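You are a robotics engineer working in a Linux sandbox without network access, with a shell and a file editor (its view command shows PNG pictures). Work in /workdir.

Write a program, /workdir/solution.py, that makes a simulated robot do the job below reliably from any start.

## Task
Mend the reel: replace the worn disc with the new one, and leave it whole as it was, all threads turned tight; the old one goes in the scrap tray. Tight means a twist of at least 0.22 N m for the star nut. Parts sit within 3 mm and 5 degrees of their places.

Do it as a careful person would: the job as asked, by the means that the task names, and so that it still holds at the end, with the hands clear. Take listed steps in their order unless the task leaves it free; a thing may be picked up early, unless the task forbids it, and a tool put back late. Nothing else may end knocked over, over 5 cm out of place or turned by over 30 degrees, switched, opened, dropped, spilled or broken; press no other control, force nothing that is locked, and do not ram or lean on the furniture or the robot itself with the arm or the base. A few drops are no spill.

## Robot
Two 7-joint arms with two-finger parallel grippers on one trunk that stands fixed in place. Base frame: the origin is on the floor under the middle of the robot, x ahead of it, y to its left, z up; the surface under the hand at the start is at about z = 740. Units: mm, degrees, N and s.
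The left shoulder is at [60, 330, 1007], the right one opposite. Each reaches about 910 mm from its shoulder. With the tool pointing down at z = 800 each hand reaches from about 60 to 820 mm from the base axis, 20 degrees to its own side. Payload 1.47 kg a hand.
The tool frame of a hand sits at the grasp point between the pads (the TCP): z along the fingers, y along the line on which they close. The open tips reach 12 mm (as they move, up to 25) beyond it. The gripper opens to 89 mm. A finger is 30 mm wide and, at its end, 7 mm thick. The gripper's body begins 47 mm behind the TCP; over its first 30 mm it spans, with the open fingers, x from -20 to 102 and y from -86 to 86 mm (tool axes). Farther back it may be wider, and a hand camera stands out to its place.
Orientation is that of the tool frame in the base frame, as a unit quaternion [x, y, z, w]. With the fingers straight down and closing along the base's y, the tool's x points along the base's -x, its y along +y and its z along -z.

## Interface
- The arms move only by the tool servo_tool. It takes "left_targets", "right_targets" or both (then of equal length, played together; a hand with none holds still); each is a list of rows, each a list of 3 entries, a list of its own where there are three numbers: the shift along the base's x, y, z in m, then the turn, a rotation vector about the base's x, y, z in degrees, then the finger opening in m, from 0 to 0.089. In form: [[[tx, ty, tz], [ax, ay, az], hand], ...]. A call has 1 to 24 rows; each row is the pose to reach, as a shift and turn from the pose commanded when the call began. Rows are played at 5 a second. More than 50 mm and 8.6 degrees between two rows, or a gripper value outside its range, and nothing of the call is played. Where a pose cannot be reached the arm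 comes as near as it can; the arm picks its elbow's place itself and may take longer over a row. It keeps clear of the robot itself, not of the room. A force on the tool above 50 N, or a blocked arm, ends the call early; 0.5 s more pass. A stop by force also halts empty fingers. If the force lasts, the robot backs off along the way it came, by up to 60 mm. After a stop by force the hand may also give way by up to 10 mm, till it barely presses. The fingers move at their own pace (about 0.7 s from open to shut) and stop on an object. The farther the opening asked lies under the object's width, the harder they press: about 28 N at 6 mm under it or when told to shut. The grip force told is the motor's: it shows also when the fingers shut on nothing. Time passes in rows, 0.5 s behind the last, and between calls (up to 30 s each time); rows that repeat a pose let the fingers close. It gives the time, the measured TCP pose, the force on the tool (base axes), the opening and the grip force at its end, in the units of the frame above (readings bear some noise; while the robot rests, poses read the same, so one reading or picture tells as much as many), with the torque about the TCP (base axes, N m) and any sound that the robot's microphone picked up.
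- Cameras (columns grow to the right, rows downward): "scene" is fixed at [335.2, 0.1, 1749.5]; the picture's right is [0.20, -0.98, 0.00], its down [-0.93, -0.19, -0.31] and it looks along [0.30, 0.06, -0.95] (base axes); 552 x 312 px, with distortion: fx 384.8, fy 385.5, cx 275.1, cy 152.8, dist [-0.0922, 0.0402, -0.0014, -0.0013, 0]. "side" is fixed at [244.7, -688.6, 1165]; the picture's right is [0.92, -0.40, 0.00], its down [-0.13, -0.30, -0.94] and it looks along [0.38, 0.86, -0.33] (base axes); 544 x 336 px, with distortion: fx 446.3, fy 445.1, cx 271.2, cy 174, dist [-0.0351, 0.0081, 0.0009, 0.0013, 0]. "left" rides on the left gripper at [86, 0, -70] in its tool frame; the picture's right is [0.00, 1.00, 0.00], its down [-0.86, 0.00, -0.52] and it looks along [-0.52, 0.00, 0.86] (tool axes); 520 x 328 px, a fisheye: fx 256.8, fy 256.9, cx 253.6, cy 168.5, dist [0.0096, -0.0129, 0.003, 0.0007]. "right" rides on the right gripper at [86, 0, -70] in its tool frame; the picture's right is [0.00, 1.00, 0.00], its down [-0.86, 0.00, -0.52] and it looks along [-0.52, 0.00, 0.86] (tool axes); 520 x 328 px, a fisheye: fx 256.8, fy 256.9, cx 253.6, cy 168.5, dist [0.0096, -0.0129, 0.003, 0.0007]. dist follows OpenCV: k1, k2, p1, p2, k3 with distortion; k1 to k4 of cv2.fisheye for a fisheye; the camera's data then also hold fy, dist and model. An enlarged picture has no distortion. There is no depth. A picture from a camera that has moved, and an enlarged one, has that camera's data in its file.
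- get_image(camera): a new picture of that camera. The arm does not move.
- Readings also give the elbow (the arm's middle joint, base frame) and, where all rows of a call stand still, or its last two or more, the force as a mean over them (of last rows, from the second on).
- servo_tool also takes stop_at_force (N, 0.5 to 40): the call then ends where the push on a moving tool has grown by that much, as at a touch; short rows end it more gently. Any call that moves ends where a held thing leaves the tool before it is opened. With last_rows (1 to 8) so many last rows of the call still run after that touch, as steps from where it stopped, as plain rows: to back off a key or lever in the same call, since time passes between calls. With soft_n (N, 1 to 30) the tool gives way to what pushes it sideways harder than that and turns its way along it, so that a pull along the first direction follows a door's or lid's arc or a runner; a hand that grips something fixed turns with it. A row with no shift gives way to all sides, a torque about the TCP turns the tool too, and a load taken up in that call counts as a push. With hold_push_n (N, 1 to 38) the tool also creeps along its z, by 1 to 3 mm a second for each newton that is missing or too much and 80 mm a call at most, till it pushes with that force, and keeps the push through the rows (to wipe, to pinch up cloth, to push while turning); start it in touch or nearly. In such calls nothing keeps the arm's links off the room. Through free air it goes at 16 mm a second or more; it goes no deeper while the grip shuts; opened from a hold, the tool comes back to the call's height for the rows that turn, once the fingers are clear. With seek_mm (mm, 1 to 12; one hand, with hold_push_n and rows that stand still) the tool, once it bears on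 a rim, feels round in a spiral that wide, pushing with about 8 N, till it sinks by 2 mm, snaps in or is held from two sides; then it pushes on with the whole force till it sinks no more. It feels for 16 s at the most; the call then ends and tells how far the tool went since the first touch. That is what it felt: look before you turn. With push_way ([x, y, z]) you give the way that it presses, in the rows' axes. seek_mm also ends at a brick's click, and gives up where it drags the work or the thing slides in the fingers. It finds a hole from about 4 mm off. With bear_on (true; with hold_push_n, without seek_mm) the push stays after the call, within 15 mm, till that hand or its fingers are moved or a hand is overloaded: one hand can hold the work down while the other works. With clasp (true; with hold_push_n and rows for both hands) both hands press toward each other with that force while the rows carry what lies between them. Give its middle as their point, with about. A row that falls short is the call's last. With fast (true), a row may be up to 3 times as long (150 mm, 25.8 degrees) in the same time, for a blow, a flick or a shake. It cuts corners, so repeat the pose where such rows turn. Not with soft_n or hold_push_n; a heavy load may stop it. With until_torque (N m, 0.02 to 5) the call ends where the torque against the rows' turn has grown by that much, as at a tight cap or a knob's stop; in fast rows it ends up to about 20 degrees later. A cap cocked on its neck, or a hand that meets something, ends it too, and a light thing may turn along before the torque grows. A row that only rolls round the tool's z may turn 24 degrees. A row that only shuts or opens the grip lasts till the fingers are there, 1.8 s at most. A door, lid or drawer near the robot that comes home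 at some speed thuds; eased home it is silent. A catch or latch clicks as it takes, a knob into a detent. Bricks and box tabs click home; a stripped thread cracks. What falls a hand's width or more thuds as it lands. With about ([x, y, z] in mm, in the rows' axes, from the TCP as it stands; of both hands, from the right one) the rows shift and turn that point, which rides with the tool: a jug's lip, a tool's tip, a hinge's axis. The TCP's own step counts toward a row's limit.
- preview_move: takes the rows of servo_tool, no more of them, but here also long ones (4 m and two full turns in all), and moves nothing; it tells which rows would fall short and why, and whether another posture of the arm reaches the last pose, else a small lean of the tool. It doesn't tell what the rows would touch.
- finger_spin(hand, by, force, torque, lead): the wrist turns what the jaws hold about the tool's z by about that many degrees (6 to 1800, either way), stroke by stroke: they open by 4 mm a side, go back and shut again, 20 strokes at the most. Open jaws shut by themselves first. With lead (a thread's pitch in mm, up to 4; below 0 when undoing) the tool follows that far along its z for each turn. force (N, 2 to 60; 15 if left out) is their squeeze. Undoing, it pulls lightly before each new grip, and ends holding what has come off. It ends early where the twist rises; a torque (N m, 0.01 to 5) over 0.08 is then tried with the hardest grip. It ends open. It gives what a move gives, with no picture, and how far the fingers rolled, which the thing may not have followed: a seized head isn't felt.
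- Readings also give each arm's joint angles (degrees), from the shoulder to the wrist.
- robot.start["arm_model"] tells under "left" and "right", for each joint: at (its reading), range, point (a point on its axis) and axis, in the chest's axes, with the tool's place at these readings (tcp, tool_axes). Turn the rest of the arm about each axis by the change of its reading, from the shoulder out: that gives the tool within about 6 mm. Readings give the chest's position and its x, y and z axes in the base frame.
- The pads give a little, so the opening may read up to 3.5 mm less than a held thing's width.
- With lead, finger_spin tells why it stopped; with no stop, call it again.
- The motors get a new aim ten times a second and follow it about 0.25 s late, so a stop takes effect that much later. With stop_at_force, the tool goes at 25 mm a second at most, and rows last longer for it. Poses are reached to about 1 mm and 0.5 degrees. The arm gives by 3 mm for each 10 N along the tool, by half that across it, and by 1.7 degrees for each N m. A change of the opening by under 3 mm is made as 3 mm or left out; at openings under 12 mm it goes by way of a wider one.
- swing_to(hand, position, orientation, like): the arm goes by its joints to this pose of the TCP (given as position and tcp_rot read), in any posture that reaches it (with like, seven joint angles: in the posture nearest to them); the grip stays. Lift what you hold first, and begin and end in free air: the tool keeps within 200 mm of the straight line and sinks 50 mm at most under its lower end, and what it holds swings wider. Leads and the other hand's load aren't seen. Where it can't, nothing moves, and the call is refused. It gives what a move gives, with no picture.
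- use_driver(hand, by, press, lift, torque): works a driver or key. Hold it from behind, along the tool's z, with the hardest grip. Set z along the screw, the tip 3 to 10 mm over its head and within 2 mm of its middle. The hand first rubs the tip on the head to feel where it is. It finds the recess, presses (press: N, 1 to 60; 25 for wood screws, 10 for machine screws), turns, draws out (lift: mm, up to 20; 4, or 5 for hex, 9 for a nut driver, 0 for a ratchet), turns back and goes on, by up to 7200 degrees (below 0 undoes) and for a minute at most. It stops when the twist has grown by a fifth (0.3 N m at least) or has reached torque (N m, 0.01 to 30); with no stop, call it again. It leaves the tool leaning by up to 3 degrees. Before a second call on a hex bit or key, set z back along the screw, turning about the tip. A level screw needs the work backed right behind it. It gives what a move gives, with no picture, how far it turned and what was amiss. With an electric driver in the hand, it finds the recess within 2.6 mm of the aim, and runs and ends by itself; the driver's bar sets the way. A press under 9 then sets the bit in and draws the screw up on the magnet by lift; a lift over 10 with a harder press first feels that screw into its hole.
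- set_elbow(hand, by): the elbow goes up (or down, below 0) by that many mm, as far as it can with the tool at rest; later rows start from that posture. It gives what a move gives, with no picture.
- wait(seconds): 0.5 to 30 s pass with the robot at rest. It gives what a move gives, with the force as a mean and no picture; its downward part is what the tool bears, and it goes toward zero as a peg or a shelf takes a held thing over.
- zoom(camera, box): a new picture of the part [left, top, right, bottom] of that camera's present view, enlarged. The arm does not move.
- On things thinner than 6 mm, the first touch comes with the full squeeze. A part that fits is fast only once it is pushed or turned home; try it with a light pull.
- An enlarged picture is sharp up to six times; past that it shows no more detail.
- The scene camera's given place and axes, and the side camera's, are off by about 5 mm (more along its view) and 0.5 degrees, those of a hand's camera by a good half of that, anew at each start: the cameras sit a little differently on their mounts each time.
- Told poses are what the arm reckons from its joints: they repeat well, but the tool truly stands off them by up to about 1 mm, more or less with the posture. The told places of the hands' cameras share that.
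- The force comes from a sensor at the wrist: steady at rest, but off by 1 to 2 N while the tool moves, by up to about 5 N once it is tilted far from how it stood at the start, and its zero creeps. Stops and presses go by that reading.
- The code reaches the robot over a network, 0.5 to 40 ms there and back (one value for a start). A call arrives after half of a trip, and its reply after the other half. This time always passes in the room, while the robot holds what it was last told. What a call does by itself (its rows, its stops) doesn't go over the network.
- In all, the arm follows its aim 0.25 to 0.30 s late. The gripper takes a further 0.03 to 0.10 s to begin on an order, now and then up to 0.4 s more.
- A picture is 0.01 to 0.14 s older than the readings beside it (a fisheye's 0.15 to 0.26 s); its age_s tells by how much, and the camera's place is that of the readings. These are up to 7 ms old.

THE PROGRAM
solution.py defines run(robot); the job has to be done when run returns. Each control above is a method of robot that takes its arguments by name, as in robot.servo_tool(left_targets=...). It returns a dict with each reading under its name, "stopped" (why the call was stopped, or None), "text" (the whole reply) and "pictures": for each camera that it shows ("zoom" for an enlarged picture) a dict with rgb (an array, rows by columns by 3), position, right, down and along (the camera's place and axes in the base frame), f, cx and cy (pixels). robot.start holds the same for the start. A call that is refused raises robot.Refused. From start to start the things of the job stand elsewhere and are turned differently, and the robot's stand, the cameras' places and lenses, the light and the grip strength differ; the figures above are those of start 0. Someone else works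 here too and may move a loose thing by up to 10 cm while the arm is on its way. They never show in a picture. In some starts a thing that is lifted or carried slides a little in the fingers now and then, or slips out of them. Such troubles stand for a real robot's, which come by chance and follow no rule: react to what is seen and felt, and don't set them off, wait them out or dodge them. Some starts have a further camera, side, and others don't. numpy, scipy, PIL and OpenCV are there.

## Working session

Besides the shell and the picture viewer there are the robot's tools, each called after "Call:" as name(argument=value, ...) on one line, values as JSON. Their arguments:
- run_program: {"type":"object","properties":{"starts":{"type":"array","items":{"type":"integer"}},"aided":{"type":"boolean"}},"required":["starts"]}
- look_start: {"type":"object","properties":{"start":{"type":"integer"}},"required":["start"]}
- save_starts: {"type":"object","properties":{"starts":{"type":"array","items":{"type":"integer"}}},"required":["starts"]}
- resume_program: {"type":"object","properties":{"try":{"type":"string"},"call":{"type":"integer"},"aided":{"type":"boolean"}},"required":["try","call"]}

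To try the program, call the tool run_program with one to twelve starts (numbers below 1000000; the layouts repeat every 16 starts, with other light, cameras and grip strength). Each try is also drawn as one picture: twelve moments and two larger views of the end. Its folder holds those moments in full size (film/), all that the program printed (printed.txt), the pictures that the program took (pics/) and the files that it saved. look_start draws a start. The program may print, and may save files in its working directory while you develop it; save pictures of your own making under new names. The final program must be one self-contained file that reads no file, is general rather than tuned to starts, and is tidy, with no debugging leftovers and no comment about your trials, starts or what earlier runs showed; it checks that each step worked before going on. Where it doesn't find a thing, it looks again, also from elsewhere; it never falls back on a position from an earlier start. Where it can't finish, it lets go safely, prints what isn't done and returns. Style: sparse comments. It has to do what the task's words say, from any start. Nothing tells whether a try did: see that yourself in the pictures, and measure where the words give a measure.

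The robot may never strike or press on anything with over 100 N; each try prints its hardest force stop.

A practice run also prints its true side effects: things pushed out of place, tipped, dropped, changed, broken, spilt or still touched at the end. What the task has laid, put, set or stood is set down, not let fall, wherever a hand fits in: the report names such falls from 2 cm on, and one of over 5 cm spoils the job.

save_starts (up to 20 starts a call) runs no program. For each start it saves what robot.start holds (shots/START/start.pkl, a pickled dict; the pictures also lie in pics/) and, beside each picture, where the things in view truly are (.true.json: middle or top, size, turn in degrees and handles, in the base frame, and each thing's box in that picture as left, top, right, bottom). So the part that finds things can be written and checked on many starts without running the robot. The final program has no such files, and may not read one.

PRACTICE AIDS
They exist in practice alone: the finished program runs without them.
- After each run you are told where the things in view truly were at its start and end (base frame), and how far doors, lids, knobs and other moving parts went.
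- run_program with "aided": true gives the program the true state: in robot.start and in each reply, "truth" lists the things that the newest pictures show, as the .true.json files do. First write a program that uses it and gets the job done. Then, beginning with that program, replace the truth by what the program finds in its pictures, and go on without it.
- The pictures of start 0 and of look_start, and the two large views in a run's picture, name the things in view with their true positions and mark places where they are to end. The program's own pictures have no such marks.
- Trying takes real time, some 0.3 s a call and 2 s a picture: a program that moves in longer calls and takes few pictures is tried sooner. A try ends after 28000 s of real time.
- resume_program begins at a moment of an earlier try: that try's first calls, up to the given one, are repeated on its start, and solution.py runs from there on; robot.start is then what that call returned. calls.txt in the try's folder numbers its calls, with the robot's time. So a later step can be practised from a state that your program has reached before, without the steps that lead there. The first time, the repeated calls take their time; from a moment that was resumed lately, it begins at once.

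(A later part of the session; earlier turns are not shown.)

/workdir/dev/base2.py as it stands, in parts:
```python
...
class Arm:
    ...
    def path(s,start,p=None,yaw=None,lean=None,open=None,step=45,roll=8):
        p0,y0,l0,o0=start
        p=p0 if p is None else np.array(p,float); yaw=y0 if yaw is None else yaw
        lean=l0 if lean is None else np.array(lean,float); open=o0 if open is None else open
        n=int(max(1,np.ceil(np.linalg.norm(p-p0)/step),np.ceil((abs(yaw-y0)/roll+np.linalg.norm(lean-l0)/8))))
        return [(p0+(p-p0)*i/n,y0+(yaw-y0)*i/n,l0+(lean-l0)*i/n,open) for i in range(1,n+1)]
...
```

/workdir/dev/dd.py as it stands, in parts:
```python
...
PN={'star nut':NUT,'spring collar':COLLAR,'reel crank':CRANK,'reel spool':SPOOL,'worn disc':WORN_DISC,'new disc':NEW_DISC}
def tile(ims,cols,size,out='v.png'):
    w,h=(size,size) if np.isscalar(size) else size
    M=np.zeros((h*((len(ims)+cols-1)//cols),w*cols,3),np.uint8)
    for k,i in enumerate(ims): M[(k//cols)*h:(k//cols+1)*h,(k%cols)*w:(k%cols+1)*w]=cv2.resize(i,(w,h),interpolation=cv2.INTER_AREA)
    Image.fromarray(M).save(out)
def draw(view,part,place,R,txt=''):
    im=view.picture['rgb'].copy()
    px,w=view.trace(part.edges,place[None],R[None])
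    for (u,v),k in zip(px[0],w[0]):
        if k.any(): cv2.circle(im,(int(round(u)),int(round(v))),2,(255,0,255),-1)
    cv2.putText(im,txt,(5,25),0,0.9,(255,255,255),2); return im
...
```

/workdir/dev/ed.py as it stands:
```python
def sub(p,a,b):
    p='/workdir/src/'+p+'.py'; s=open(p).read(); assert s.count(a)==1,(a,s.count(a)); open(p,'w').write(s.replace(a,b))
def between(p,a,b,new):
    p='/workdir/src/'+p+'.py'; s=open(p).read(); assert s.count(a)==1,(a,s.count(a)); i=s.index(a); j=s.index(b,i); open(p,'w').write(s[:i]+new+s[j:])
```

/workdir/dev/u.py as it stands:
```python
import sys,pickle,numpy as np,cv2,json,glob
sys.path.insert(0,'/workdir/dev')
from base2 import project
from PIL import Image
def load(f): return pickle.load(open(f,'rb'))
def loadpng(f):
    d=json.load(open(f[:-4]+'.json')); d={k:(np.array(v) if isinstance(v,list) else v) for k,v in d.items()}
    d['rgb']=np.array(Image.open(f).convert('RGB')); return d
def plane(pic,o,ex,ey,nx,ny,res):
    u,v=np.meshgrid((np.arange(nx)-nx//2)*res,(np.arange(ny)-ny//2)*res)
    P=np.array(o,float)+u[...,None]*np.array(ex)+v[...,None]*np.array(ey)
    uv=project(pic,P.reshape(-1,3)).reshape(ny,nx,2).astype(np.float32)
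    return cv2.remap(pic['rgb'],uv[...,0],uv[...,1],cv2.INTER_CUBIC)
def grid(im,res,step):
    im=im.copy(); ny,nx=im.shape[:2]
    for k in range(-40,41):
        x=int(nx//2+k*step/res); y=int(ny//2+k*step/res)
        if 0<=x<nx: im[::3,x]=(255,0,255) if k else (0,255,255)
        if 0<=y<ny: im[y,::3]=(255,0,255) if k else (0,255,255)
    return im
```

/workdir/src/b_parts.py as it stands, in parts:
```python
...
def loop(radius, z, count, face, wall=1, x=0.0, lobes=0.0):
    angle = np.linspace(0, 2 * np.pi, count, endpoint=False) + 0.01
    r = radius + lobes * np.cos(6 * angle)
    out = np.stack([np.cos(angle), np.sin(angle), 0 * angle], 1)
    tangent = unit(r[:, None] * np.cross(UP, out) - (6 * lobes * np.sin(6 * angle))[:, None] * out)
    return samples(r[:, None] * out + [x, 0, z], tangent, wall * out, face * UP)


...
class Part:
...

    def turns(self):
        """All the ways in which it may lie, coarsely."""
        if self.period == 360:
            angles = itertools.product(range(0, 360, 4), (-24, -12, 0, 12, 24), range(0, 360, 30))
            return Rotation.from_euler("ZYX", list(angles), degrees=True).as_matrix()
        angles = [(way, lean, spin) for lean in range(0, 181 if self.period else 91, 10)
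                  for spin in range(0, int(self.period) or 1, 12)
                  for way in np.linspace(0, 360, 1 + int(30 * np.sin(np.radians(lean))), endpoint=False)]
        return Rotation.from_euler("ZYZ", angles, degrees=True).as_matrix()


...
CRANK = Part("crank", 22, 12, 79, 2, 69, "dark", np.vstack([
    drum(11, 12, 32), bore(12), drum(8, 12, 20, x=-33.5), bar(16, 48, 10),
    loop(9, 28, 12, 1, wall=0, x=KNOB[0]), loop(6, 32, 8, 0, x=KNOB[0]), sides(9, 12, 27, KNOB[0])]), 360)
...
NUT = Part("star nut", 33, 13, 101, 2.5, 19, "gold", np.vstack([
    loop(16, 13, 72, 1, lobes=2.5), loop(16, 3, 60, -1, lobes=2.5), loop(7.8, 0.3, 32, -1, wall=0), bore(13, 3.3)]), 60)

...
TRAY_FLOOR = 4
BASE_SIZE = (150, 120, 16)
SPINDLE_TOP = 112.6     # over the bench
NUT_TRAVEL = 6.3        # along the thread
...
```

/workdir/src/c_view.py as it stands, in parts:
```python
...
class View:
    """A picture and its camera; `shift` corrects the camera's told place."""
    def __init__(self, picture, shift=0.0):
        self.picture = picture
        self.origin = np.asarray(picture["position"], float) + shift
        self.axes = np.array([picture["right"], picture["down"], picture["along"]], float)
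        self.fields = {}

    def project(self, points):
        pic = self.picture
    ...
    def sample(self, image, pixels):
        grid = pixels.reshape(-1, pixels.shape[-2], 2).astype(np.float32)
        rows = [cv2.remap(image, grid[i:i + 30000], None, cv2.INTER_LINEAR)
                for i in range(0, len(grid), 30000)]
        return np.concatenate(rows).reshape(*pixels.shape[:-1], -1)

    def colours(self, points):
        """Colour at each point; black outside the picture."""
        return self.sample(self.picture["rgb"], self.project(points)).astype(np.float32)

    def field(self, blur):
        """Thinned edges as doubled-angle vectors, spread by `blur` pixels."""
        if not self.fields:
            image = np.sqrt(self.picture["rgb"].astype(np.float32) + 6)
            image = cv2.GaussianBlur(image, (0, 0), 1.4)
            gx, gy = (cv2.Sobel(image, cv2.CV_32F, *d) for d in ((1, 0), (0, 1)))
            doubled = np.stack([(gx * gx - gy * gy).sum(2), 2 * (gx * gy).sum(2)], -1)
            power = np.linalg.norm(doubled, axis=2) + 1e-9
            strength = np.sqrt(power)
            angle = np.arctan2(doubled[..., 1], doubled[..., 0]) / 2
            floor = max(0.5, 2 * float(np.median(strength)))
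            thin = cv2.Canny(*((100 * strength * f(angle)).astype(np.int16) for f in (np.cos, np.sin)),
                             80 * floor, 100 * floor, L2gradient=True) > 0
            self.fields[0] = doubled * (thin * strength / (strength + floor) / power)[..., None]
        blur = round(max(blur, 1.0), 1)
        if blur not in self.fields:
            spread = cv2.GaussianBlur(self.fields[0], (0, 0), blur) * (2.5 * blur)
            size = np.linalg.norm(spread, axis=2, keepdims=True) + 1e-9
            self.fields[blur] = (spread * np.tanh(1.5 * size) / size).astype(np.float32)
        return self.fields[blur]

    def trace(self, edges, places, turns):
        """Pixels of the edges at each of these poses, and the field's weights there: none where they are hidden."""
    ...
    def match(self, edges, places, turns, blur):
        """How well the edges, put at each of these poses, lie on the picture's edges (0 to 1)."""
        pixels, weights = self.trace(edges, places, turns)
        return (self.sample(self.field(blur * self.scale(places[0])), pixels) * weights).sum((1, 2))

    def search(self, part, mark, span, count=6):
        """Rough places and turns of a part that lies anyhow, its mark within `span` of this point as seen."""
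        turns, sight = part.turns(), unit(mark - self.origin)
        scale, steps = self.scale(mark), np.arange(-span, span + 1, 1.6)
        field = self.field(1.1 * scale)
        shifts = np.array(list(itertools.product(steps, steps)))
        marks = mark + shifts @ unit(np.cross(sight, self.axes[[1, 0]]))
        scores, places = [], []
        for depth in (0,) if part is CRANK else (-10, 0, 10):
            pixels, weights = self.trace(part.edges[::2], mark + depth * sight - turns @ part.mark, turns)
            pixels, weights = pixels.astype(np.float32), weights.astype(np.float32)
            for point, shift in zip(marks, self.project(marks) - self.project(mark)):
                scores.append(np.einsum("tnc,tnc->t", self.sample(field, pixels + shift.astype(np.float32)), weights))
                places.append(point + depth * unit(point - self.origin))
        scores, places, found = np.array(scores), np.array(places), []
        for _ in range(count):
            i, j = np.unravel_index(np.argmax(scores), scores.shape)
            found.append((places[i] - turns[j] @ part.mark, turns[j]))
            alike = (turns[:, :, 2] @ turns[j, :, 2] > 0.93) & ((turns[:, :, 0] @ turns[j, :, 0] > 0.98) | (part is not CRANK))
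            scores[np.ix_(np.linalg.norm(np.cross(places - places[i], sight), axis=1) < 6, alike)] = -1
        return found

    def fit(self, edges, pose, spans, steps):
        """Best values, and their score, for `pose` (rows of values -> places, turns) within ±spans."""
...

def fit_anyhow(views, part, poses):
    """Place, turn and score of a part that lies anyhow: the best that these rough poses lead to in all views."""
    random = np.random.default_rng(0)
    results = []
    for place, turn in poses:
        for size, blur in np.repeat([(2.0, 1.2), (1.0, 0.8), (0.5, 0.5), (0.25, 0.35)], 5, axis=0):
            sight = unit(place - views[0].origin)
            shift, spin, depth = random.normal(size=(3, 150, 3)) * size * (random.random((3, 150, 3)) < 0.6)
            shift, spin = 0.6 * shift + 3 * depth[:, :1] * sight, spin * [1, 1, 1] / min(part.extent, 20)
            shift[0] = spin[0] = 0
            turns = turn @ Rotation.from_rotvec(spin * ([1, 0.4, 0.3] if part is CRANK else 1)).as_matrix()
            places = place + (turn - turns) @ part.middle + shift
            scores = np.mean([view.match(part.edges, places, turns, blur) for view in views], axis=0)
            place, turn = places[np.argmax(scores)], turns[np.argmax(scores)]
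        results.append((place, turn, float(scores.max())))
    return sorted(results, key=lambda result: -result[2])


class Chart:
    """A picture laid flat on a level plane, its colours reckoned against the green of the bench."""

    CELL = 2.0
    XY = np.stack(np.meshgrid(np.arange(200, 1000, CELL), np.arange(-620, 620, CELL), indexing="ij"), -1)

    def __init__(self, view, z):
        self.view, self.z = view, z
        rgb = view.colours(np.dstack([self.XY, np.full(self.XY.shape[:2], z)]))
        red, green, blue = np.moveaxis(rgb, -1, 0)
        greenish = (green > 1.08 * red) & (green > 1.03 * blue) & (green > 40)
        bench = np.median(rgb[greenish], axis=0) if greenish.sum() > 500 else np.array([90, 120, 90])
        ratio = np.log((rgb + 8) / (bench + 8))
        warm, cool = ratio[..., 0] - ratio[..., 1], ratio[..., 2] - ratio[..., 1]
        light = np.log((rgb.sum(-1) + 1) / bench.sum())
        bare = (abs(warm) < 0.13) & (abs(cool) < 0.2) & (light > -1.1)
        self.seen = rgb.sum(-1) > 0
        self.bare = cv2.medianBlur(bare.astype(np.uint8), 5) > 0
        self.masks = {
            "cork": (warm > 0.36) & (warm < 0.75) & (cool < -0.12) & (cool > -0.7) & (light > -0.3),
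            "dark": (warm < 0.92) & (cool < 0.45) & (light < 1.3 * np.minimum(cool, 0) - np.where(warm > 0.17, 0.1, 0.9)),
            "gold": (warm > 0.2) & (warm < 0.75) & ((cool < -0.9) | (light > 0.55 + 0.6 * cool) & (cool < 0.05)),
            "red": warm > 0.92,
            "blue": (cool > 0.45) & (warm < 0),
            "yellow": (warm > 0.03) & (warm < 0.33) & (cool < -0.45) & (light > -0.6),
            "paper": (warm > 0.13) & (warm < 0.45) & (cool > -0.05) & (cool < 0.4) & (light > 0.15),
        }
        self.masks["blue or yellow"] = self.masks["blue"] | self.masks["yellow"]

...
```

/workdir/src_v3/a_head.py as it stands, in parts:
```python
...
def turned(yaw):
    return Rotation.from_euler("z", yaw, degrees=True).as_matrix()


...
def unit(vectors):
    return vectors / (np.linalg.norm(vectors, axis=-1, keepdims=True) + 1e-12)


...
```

View /workdir/v.png

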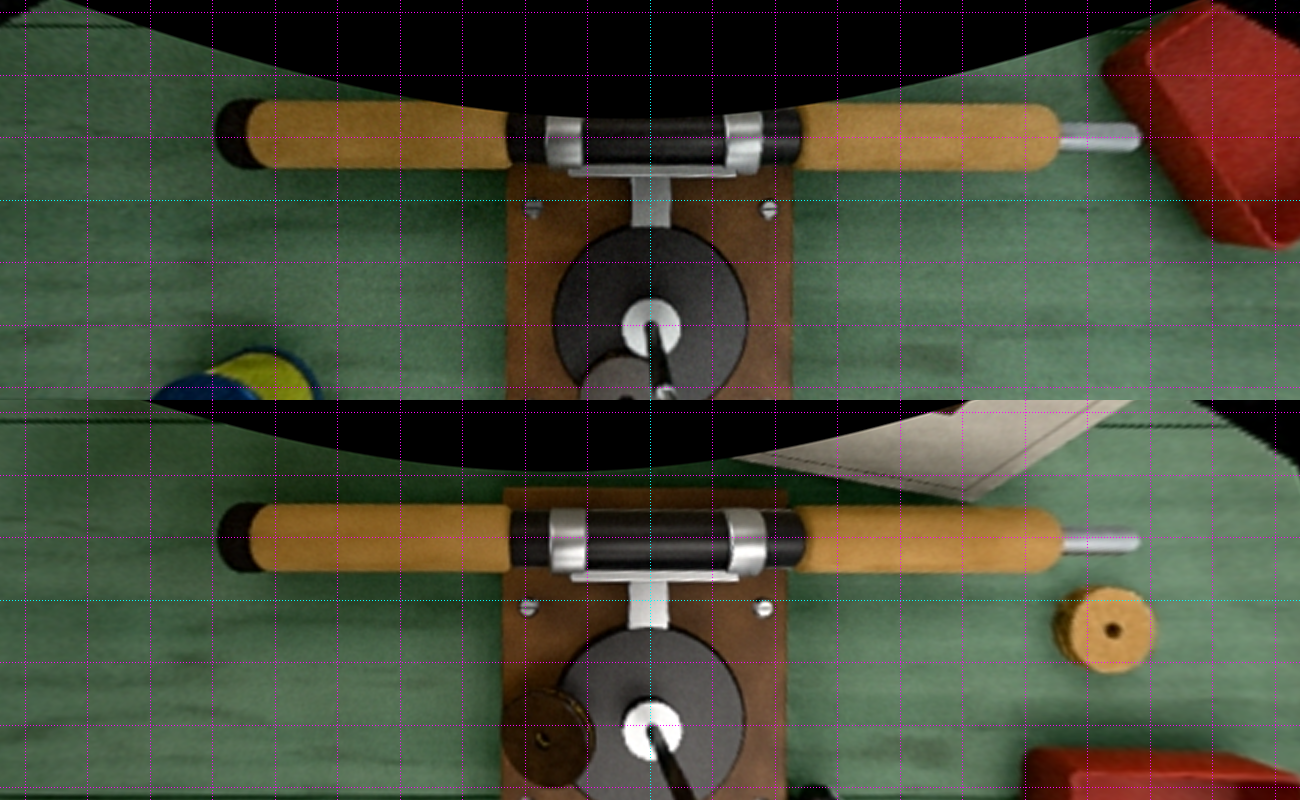

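```bash
cd /workdir && python3 - <<'E'
import sys; sys.path.insert(0,'dev')
from ed import *
sub('b_parts','''BASE_SIZE = (150, 120, 16)
''','''REEL_BOXES = {          # the middle of the underside, from the spindle's foot, and the size
    "base": ((25, 0, 0), (150, 120, 16)),
    "foot": ((50, 0, 16), (24, 14, 18)),
    "rod": ((75, 4, 15), (28, 326, 28)),
    "ferrule": ((75, -175, 24), (12, 36, 11)),
}
''')
sub('b_parts','''loop(16, 13, 72, 1, lobes=2.5), loop(16, 3, 60, -1, lobes=2.5)''','''loop(16, 13, 72, 1, lobes=2.5), loop(16, 3, 72, -1, lobes=2.5)''')
sub('b_parts','''    def turns(self):''','''    def flipped(self, place, turn):
        """The pose that looks most like this one, the other face up."""
        return place + turn[:, 2] * (self.height + 3 * (self.period == 60)), turn * [1, -1, -1]

    def turns(self):''')
sub('c_view','''        self.fields = {}

''','''        self.clear = np.ones(picture["rgb"].shape[:2], np.uint8)
        self.fields = {}

    def hide(self, corners):
        cv2.fillConvexPoly(self.clear, cv2.convexHull(self.project(corners).astype(np.int32)), 0)

''')
sub('c_view','''        self.seen = rgb.sum(-1) > 0
''','''        self.seen = view.sample(view.clear, pixels)[..., 0] > 0
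''')
sub('c_view','''        rgb = view.colours(np.dstack([self.XY, np.full(self.XY.shape[:2], z)]))
''','''        pixels = view.project(np.dstack([self.XY, np.full(self.XY.shape[:2], z)]))
        rgb = view.sample(view.picture["rgb"], pixels).astype(np.float32)
''')
between('c_view','    def colours(self','    def field(','')
sub('c_view','''        bare = (abs(warm) < 0.13) & (abs(cool) < 0.2) & (light > -1.1)
''','''        bare = (abs(warm) < 0.13) & (abs(cool) < 0.2) & (light > -1.1)
''')
sub('c_view','''self.bare = cv2.medianBlur(bare.astype(np.uint8), 5) > 0''','''self.bare = (cv2.medianBlur(bare.astype(np.uint8), 5) > 0) & self.seen''')
sub('c_view','''for depth in (0,) if part is CRANK else (-10, 0, 10):''','''for depth in (-10, 4) if part is CRANK else (-36, -24, -12, 0, 12):''')
between('c_view','def fit_anyhow','class Chart','''def fit_anyhow(views, part, place, turn):
    """Weight of evidence, score, place and turn of a part that lies anyhow, from its rough pose in the first view."""
    def best(places, turns, blur):
        scores = np.mean([view.match(part.edges, places, turns, blur) for view in views], axis=0)
        return places[np.argmax(scores)], turns[np.argmax(scores)], float(scores.max())
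    random, sight = np.random.default_rng(0), unit(place - views[0].origin)
    if len(views) > 1:
        place, turn, _ = best(place + np.outer(np.arange(-24, 25), sight), np.tile(turn, (49, 1, 1)), 1.2)
    for size, blur in np.repeat([(2.0, 1.2), (1.0, 0.8), (0.4, 0.6 if len(views) > 1 else 0.4)], 6, axis=0):
        shift, spin, depth = random.normal(size=(3, 120, 3)) * size * (random.random((3, 120, 3)) < 0.6)
        shift, spin = 0.6 * shift + 3 * depth[:, :1] * sight, spin / min(part.extent, 20)
        shift[0] = spin[0] = 0
        turns = turn @ Rotation.from_rotvec(spin * ([1, 0.4, 0.3] if part is CRANK else 1)).as_matrix()
        place, turn, score = best(place + (turn - turns) @ part.middle + shift, turns, blur)
    shown = sum(view.trace(part.edges, place[None], turn[None])[1].any(2).sum() for view in views)
    return (score - 0.25) * shown, score, place, turn


def fit_all_round(views, part, mark):
    """The same from several views, when only the place of the part's mark is roughly known."""
    fits = []
    for i, view in enumerate(views):
        for _, _, place, turn in view.search(part, mark, 11)[:2]:
            for pose in [(place, turn)] + [part.flipped(place, turn)] * (part is NUT):
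                fits.append(fit_anyhow(views[i:] + views[:i], part, *pose))
    return max(fits, key=lambda fit: fit[0])


''')
sub('c_view','''        """Rough places and turns of a part that lies anyhow, its mark within `span` of this point as seen."""''',
'''        """Fits, the best first, of a part that lies anyhow with its mark within `span` of this point as seen."""''')
sub('c_view','''            found.append((places[i] - turns[j] @ part.mark, turns[j]))
''','''            found.append(fit_anyhow([self], part, places[i] - turns[j] @ part.mark, turns[j]))
''')
sub('c_view','''alike)] = -1
        return found
''','''alike)] = -1
        return sorted(found, key=lambda fit: -fit[0])
''')
E
cat > dev/t10.py <<'E'
from dd import *
rng=np.random.default_rng(0); ims=[]; tag=sys.argv[1]
for f in sorted(glob.glob(f'runs/01[45]*/d_{tag}_60.pkl')):
    ds=[load(f.replace('_60',f'_{y}')) for y in (60,180,300)]; t=ds[0]['truth']; p=PN[t['name']]
    vs=[View(d['zoom'],d['shift']) for d in ds]; c=np.array(t['centre'],float)
    t0=time.time(); m=c+([0,0,0] if p is not CRANK else turned(t['yaw'])@[46,0,0])
    m=vs[0].origin+(m-vs[0].origin)*(755-vs[0].origin[2])/(m-vs[0].origin)[2]+[*rng.uniform(-4,4,2),0]
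    ev,s,pl,R=vs[0].search(p,m,11)[0]; t1=time.time()
    lean=lambda R:np.degrees(np.arccos(R[2,2]))
    cen=lambda pl,R:pl+R@([14,0,16] if p is CRANK else p.middle)
    txt=f'{f[7:17]:10s} t{t["tilt"]:3d} | one s {s:.2f} lean {lean(R):4.0f} err {cen(pl,R)-c}'
    ev,s,pl,R=fit_all_round(vs,p,pl+R@p.mark)
    print(txt.ljust(75),f'| all s {s:.2f} lean {lean(R):4.0f} err {cen(pl,R)-c}  {t1-t0:.1f}s {time.time()-t1:.1f}s',flush=True)
    ims.append(draw(vs[0],p,pl,R,'%s %.2f'%(f[7:17],s)))
tile(ims,7,200,f'/tmp/{tag}.png')
E
(python3 dev/t10.py cran > /tmp/a.txt; python3 dev/t10.py worn >> /tmp/a.txt) & (python3 dev/t10.py star > /tmp/b.txt; python3 dev/t10.py coll >> /tmp/b.txt; python3 dev/t10.py spoo >> /tmp/b.txt); wait; cat /tmp/a.txt /tmp/b.txt
```

```text
4_start0/d t  1 | one s 0.67 lean    5 err [-0.88 -0.48 -2.45]              | all s 0.70 lean    1 err [-0.55 -0.07 -1.29]  5.9s 19.5s
4_start11/ t168 | one s 0.44 lean    8 err [3.82 6.46 8.66]                 | all s 0.48 lean   12 err [ 1.64  2.96 18.14]  5.8s 19.1s
5_start1/d t  1 | one s 0.61 lean    8 err [-1.3  -0.59 -4.99]              | all s 0.67 lean    2 err [-1.18 -0.54 -2.26]  6.5s 19.5s
5_start10/ t 90 | one s 0.45 lean   94 err [ 1.79 -1.17 -1.03]              | all s 0.45 lean   78 err [ 0.   -1.26 -0.42]  5.1s 16.7s
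5_start12/ t 90 | one s 0.54 lean   91 err [-2.18 -2.23  0.37]              | all s 0.48 lean   88 err [-1.74 -1.71 -0.74]  5.3s 16.0s
5_start2/d t 90 | one s 0.56 lean   90 err [ 0.87 -1.22 -2.71]              | all s 0.50 lean   89 err [ 0.85 -0.69 -2.43]  5.4s 17.9s
5_start3/d t 90 | one s 0.54 lean   86 err [-0.98  0.83 -3.61]              | all s 0.48 lean   92 err [-0.68  0.15 -2.25]  4.7s 16.5s
5_start4/d t  1 | one s 0.61 lean    9 err [-0.5  -0.42  2.61]              | all s 0.57 lean    5 err [-0.65  0.18 -0.38]  4.8s 17.2s
5_start5/d t 90 | one s 0.52 lean   91 err [  0.94   0.5  -12.72]           | all s 0.48 lean   87 err [-0.39  0.46 -1.43]  4.8s 16.9s
5_start6/d t 13 | one s 0.70 lean   11 err [ 0.86  1.23 -1.63]              | all s 0.63 lean   13 err [0.9  0.09 0.5 ]  4.9s 21.2s
5_start7/d t 90 | one s 0.60 lean   90 err [-0.5  -0.59 -2.75]              | all s 0.53 lean   88 err [-0.68  0.33 -1.89]  5.0s 18.0s
5_start8/d t 90 | one s 0.47 lean   92 err [-0.19 -2.47  1.21]              | all s 0.48 lean   91 err [ 0.44 -1.63 -1.67]  7.1s 19.6s
5_start9/d t113 | one s 0.44 lean   97 err [  4.13  -3.7  -38.47]           | all s 0.45 lean  112 err [ 0.17  0.23 -1.85]  5.7s 17.7s
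4_start0/d t  0 | one s 0.91 lean    2 err [-2.72 -2.9   3.65]              | all s 0.86 lean    2 err [-0.95 -0.75 -0.91]  0.9s 4.4s
4_start11/ t  0 | one s 0.88 lean    1 err [-0.27 -1.94  5.03]              | all s 0.92 lean    2 err [ 0.79 -0.31  0.57]  1.0s 4.5s
5_start1/d t  0 | one s 0.89 lean    1 err [ 0.06 -1.19  4.31]              | all s 0.81 lean    3 err [ 0.1   0.1  -0.36]  0.7s 3.5s
5_start10/ t  0 | one s 0.87 lean    1 err [ 0.01 -1.73  2.91]              | all s 0.84 lean    0 err [ 0.87 -0.2  -0.43]  0.7s 3.3s
5_start12/ t180 | one s 0.87 lean    3 err [-2.58 -1.79  4.13]              | all s 0.83 lean    2 err [-1.04 -0.13 -0.43]  0.7s 3.3s
5_start2/d t  0 | one s 0.90 lean    2 err [-1.14 -2.58  4.07]              | all s 0.93 lean    1 err [-0.1  -0.74 -0.74]  0.8s 3.1s
5_start3/d t180 | one s 0.90 lean    1 err [-1.52 -1.13  2.86]              | all s 0.89 lean    1 err [-0.45 -0.04 -0.32]  0.8s 3.2s
5_start4/d t180 | one s 0.89 lean    1 err [-1.63 -1.8   3.87]              | all s 0.92 lean    2 err [-0.77 -0.53  0.08]  0.7s 3.1s
5_start5/d t180 | one s 0.88 lean    1 err [-1.24 -2.53  5.13]              | all s 0.89 lean    1 err [ 0.09  0.03 -1.01]  0.7s 3.1s
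5_start6/d t180 | one s 0.90 lean    1 err [-0.63 -0.6   4.49]              | all s 0.92 lean    2 err [0.43 0.52 1.  ]  0.7s 3.4s
5_start7/d t 23 | one s 0.84 lean   22 err [-0.57 -1.    2.03]              | all s 0.82 lean   21 err [-0.85  0.36 -0.75]  0.9s 3.5s
5_start8/d t180 | one s 0.87 lean    1 err [-0.68 -1.9   4.44]              | all s 0.91 lean    2 err [ 0.26 -0.44  0.23]  0.7s 3.4s
5_start9/d t 17 | one s 0.77 lean   16 err [-1.72  0.38  1.58]              | all s 0.83 lean   15 err [-1.06  1.02 -0.93]  0.8s 4.2s
4_start0/d t  0 | one s 0.89 lean    0 err [ 0.19 -0.56 -0.11]              | all s 0.89 lean    0 err [ 0.05 -0.28 -0.57]  4.9s 14.3s
4_start11/ t  0 | one s 0.89 lean    1 err [ 0.74  0.59 -0.18]              | all s 0.88 lean    1 err [0.87 0.36 0.19]  3.5s 13.7s
5_start1/d t  0 | one s 0.89 lean    1 err [-0.82  0.62 -2.38]              | all s 0.89 lean    1 err [-0.84  0.38 -1.64]  3.6s 16.5s
5_start10/ t 90 | one s 0.49 lean   58 err [  8.24   4.74 -26.32]           | all s 0.40 lean  103 err [  8.71   5.65 -22.27]  3.9s 16.3s
5_start12/ t  0 | one s 0.89 lean    2 err [-0.42  0.61 -2.89]              | all s 0.84 lean    1 err [-0.67 -0.63 -0.33]  4.1s 13.6s
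5_start13/ t180 | one s 0.87 lean  179 err [ 1.67 -0.15 -3.09]              | all s 0.90 lean  180 err [ 1.14 -1.4  -0.11]  3.4s 14.4s
5_start2/d t180 | one s 0.87 lean  179 err [ 0.15  0.3  -3.02]              | all s 0.88 lean  180 err [ 0.14 -0.2  -1.44]  3.4s 14.9s
5_start3/d t  0 | one s 0.89 lean    1 err [ 0.52 -0.01 -1.99]              | all s 0.86 lean    0 err [ 0.03 -0.22 -0.67]  3.7s 13.2s
5_start4/d t  0 | one s 0.90 lean    1 err [ 0.21  1.13 -3.1 ]              | all s 0.90 lean    0 err [-0.5  -0.1   0.14]  3.9s 13.3s
5_start5/d t  0 | one s 0.88 lean    1 err [ 0.34 -0.17 -2.87]              | all s 0.88 lean    0 err [-0.04 -0.55 -1.19]  3.5s 13.1s
5_start6/d t  0 | one s 0.90 lean    2 err [ 0.93  1.21 -2.35]              | all s 0.82 lean    0 err [ 1.02 -0.02  0.13]  4.5s 15.0s
5_start7/d t 90 | one s 0.57 lean   91 err [ 17.57   5.9  -44.83]           | all s 0.31 lean  107 err [ 10.28  -8.67 -78.94]  3.4s 14.2s
5_start8/d t180 | one s 0.85 lean  177 err [ 2.02  0.79 -3.69]              | all s 0.89 lean  179 err [ 0.93 -0.59  0.69]  3.8s 15.2s
5_start9/d t  0 | one s 0.90 lean    0 err [-0.78  0.38 -1.98]              | all s 0.88 lean    1 err [-0.65  0.45 -1.6 ]  3.4s 16.0s
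4_start0/d t 90 | one s 0.88 lean   90 err [-0.73 -0.29 -0.32]              | all s 0.86 lean   88 err [-0.59  0.06 -0.24]  2.0s 4.9s
4_start11/ t 90 | one s 0.79 lean   91 err [-0.8  -3.13  8.73]              | all s 0.82 lean   91 err [ 0.81 -0.31 -0.02]  1.2s 5.0s
5_start1/d t  0 | one s 0.91 lean    2 err [-2.69 -3.18  5.  ]              | all s 0.93 lean    2 err [-0.83 -0.69 -1.81]  0.8s 3.5s
5_start10/ t  0 | one s 0.90 lean    0 err [ 0.4  -1.77  4.84]              | all s 0.93 lean    2 err [ 1.43  0.07 -0.39]  1.4s 4.7s
5_start12/ t 90 | one s 0.85 lean   91 err [-1.69 -1.19 -1.13]              | all s 0.69 lean   89 err [-1.05 -1.35 -1.06]  1.0s 4.3s
5_start13/ t180 | one s 0.91 lean    1 err [ 0.42 -2.72  4.74]              | all s 0.94 lean    2 err [ 1.4  -1.02 -0.26]  0.9s 3.6s
5_start2/d t  0 | one s 0.91 lean    0 err [-0.63 -3.18  3.95]              | all s 0.94 lean    1 err [ 0.63 -0.79 -1.83]  0.9s 3.3s
5_start3/d t 90 | one s 0.85 lean   90 err [-0.82 -1.08  2.64]              | all s 0.85 lean   90 err [-0.14  0.01 -0.24]  1.0s 4.2s
5_start4/d t180 | one s 0.91 lean    2 err [-1.74 -1.51  4.03]              | all s 0.92 lean    1 err [-0.44  0.14 -0.67]  0.9s 3.9s
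5_start5/d t  0 | one s 0.90 lean    2 err [-1.38 -2.07  6.32]              | all s 0.90 lean    0 err [-0.02  0.18 -0.62]  0.9s 3.6s
5_start6/d t180 | one s 0.91 lean    2 err [-1.2  -2.21  5.53]              | all s 0.91 lean    2 err [ 0.92  0.19 -0.89]  0.8s 3.5s
5_start7/d t180 | one s 0.90 lean    0 err [-1.96 -2.17  5.29]              | all s 0.89 lean    2 err [-1.    0.03 -0.69]  0.8s 4.7s
5_start8/d t180 | one s 0.89 lean    1 err [-0.19 -2.99  5.34]              | all s 0.93 lean    2 err [ 1.14 -0.7  -0.8 ]  1.0s 3.4s
5_start9/d t  0 | one s 0.90 lean    1 err [-1.54 -1.76  4.81]              | all s 0.93 lean    1 err [-0.5   0.4  -0.98]  0.8s 3.4s
4_start0/d t  0 | one s 0.88 lean    1 err [-1.33 -1.37  3.12]              | all s 0.85 lean    0 err [-0.33  0.31 -0.52]  0.8s 3.5s
4_start11/ t180 | one s 0.86 lean    2 err [-0.96 -1.25  2.31]              | all s 0.83 lean    0 err [-0.49 -0.3  -0.48]  0.8s 3.4s
5_start1/d t  0 | one s 0.88 lean    2 err [-1.38 -1.23  1.23]              | all s 0.86 lean    1 err [-0.54 -0.25 -1.1 ]  0.8s 3.3s
5_start10/ t180 | one s 0.85 lean    2 err [ 0.8  -0.42  2.31]              | all s 0.87 lean    1 err [ 1.59  0.46 -0.15]  0.7s 3.4s
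5_start12/ t 40 | one s 0.68 lean   38 err [-1.53 -1.47  1.3 ]              | all s 0.74 lean   39 err [-0.76 -0.39 -0.64]  1.2s 3.8s
5_start2/d t  0 | one s 0.86 lean    1 err [-0.46 -2.25  2.58]              | all s 0.87 lean    0 err [ 0.3  -0.72 -0.73]  0.8s 3.6s
5_start3/d t180 | one s 0.87 lean    1 err [-1.06 -1.93  3.15]              | all s 0.85 lean    1 err [ 0.08 -0.19 -0.11]  0.8s 3.7s
5_start4/d t 37 | one s 0.70 lean   36 err [-0.64 -0.37  2.71]              | all s 0.72 lean   34 err [-0.52  0.71 -0.  ]  0.9s 3.8s
5_start5/d t180 | one s 0.86 lean    3 err [-0.58 -3.8   3.53]              | all s 0.72 lean    0 err [ 0.48 -0.6  -1.74]  1.3s 3.7s
5_start6/d t  0 | one s 0.86 lean    3 err [-0.97 -2.4   2.13]              | all s 0.78 lean    1 err [ 0.6   0.08 -2.11]  0.8s 4.3s
5_start7/d t 90 | one s 0.82 lean   92 err [-1.36 -3.31  7.16]              | all s 0.70 lean   91 err [0.15 1.21 1.24]  1.0s 3.9s
5_start8/d t  0 | one s 0.87 lean    3 err [-0.18 -3.07  2.23]              | all s 0.86 lean    1 err [ 0.04 -1.58 -0.09]  0.8s 4.7s
5_start9/d t 39 | one s 0.73 lean   37 err [-0.85 -1.    0.67]              | all s 0.73 lean   38 err [-0.45  0.39 -1.4 ]  0.8s 3.6s
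```

```bash
cd /workdir && cat > /tmp/s.py <<'E'
import sys; sys.path.insert(0,'dev')
from dd import *
ims=[]
for r,tag,tilt in (('015_start10','star',90),('015_start7','star',90),('014_start11','cran',168),('015_start10','cran',90)):
    ds=[load(f'runs/{r}/d_{tag}_{y}.pkl') for y in (60,180,300)]; t=ds[0]['truth']; p=PN[t['name']]
    vs=[View(d['zoom'],d['shift']) for d in ds]; c=np.array(t['centre'],float); best=[]
    for s in (1,-1):
      for spin in ((0,) if p is CRANK else (0,15,30,45)):
       for dy in ((0,) if p is CRANK else (0,30,-30,60,-60,90)):
        R=turned(t['yaw']+dy)@Rotation.from_euler('x' if tilt==90 else 'y',s*tilt,degrees=True).as_matrix()@turned(spin+(180 if tilt==168 else 0))
        best.append(fit_anyhow(vs,p,c-R@([14,0,16] if p is CRANK else p.middle),R))
    ev,s,pl,R=max(best,key=lambda f:f[0]); print(r,ev,s,pl+R@p.middle,R[:,2],R[:,0],t)
    for v in vs:
        im=draw(v,p,pl,R,'%.2f'%s); e=np.linalg.norm(v.field(1.0),axis=2)>0.55; im[e]=(0,255,255)
        im=draw(type('V',(),dict(picture={'rgb':im},trace=v.trace)),p,pl,R)
        ims.append(im[70:-70,70:-70])
tile(ims,3,380,'/tmp/m.png')
E
python3 /tmp/s.py
```

```text
015_start10 54.15800570947192 0.594955450378802 [328.41 120.55 755.01] [-0.21 -0.98 -0.  ] [ 0.49 -0.11  0.86] {'name': 'star nut', 'centre': [326.0, 118.0, 756.0], 'size': [37.0, 33.0, 13.0], 'yaw': -12.0, 'tilt': 90, 'foot_top_z': [740.0, 773.0]}
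015_start7 30.419019352463504 0.44752609969132146 [490.52  88.32 756.36] [ 0.62 -0.78  0.06] [-0.78 -0.63 -0.04] {'name': 'star nut', 'centre': [491.0, 88.0, 757.0], 'size': [37.0, 33.0, 13.0], 'yaw': -144.0, 'tilt': 90, 'foot_top_z': [732.0, 781.0]}
014_start11 82.88283796960266 0.6355015719516403 [394.44 151.47 752.31] [-0.1  -0.16 -0.98] [-0.23 -0.96  0.18] {'name': 'reel crank', 'centre': [390.0, 137.0, 747.0], 'size': [110.0, 22.0, 32.0], 'yaw': -104.0, 'tilt': 168, 'foot_top_z': [720.0, 775.0]}
015_start10 55.541863370099975 0.4595919372456603 [475.92  40.52 748.38] [-0.59 -0.8  -0.06] [ 0.8  -0.59  0.  ] {'name': 'reel crank', 'centre': [480.0, 24.0, 751.0], 'size': [110.0, 22.0, 32.0], 'yaw': -36.0, 'tilt': 90, 'foot_top_z': [738.0, 763.0]}
```

View /tmp/m.png

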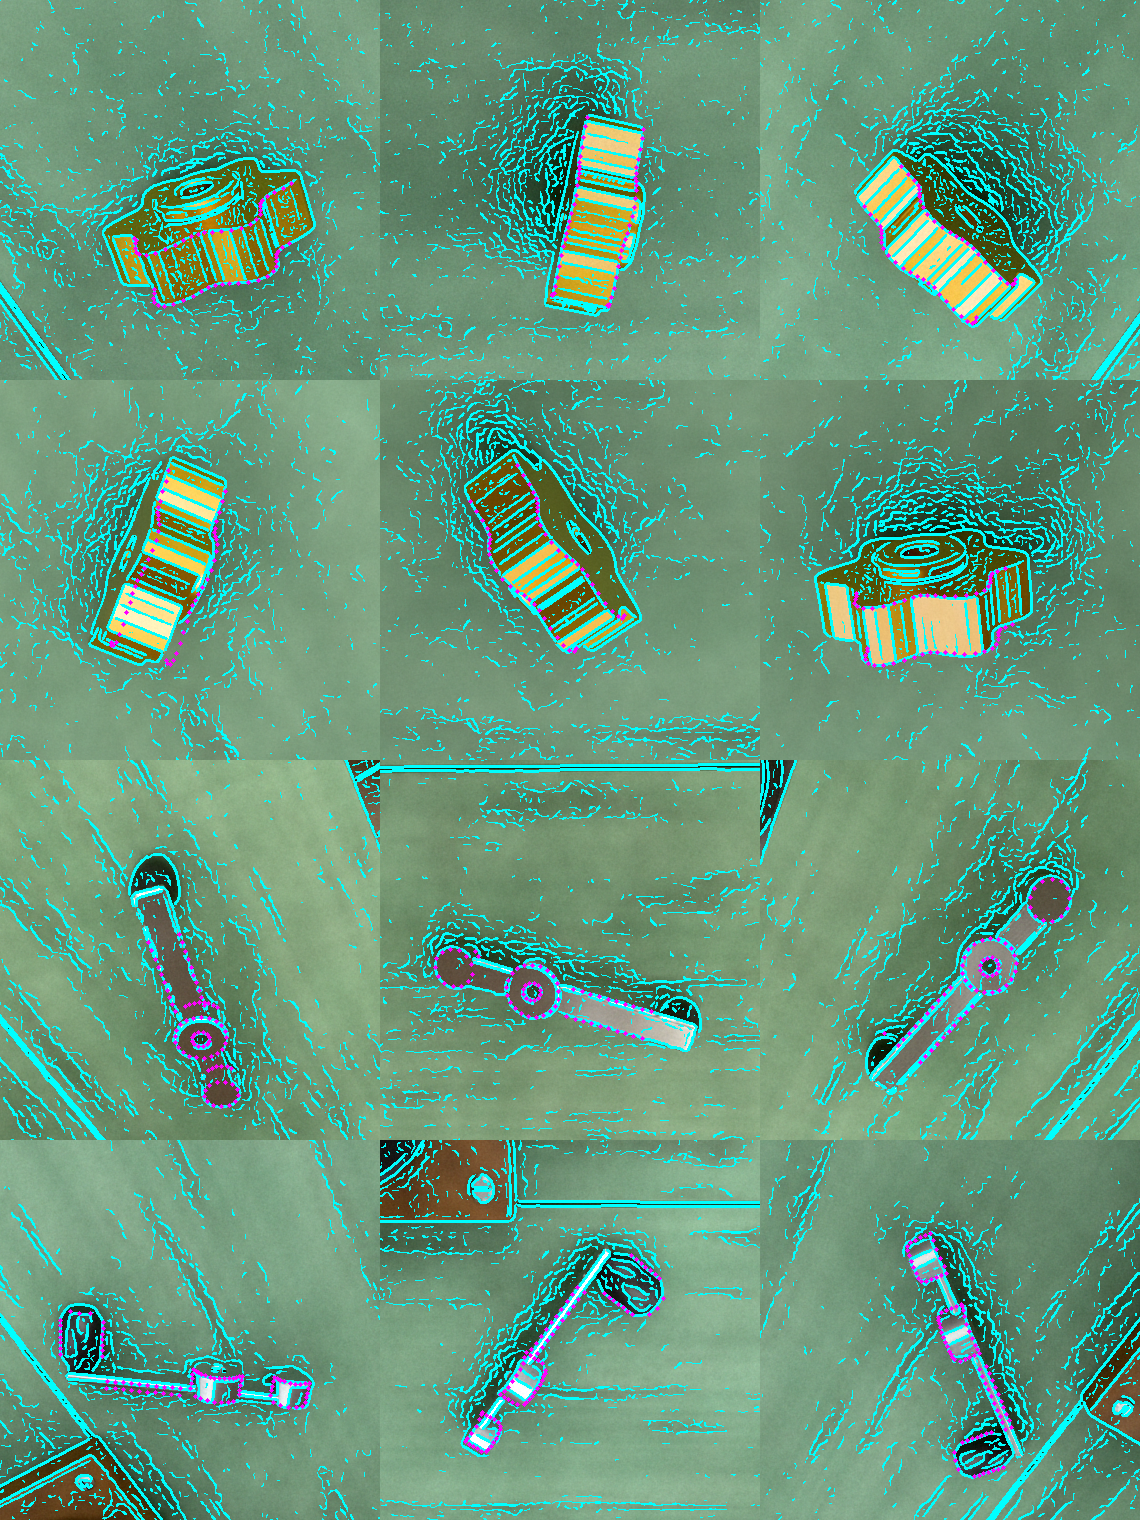

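```bash
cd /workdir && cat > /tmp/s.py <<'E'
import sys; sys.path.insert(0,'dev')
from dd import *
ims=[]
for r,tilt in (('015_start7',90),('015_start2',90),('015_start3',90)):
    ds=[load(f'runs/{r}/d_cran_{y}.pkl') for y in (60,180,300)]; t=ds[0]['truth']; p=CRANK
    vs=[View(d['zoom'],d['shift']) for d in ds]; c=np.array(t['centre'],float); best=[]
    for s in (1,-1):
        R=turned(t['yaw'])@Rotation.from_euler('x',s*tilt,degrees=True).as_matrix()
        best.append((fit_anyhow(vs,p,c-R@[14,0,16],R),R))
    (ev,s,pl,_),R=max(best,key=lambda f:f[0][0]); pl=c-R@[14,0,16]
    k=np.argmin([abs(unit(v.origin-pl)@R[:,2]) for v in vs]); v=vs[k]; print(r,s,unit(v.origin-pl)@R)
    pic=dict(v.picture); pic['position']=v.origin
    im=plane(pic,pl+R@[15,0,15],R[:,0],-R[:,2],1300,450,0.1); ims.append(grid((255*(im/255)**0.7).astype(np.uint8),0.1,5))
Image.fromarray(np.vstack(ims)).save('v.png')
E
python3 /tmp/s.py
```

```text
015_start7 0.527089707860768 [-0.29 -0.96 -0.03]
015_start2 0.5029452163061309 [-0.32 -0.95 -0.02]
015_start3 0.4778315574254592 [0.42 0.91 0.  ]
```

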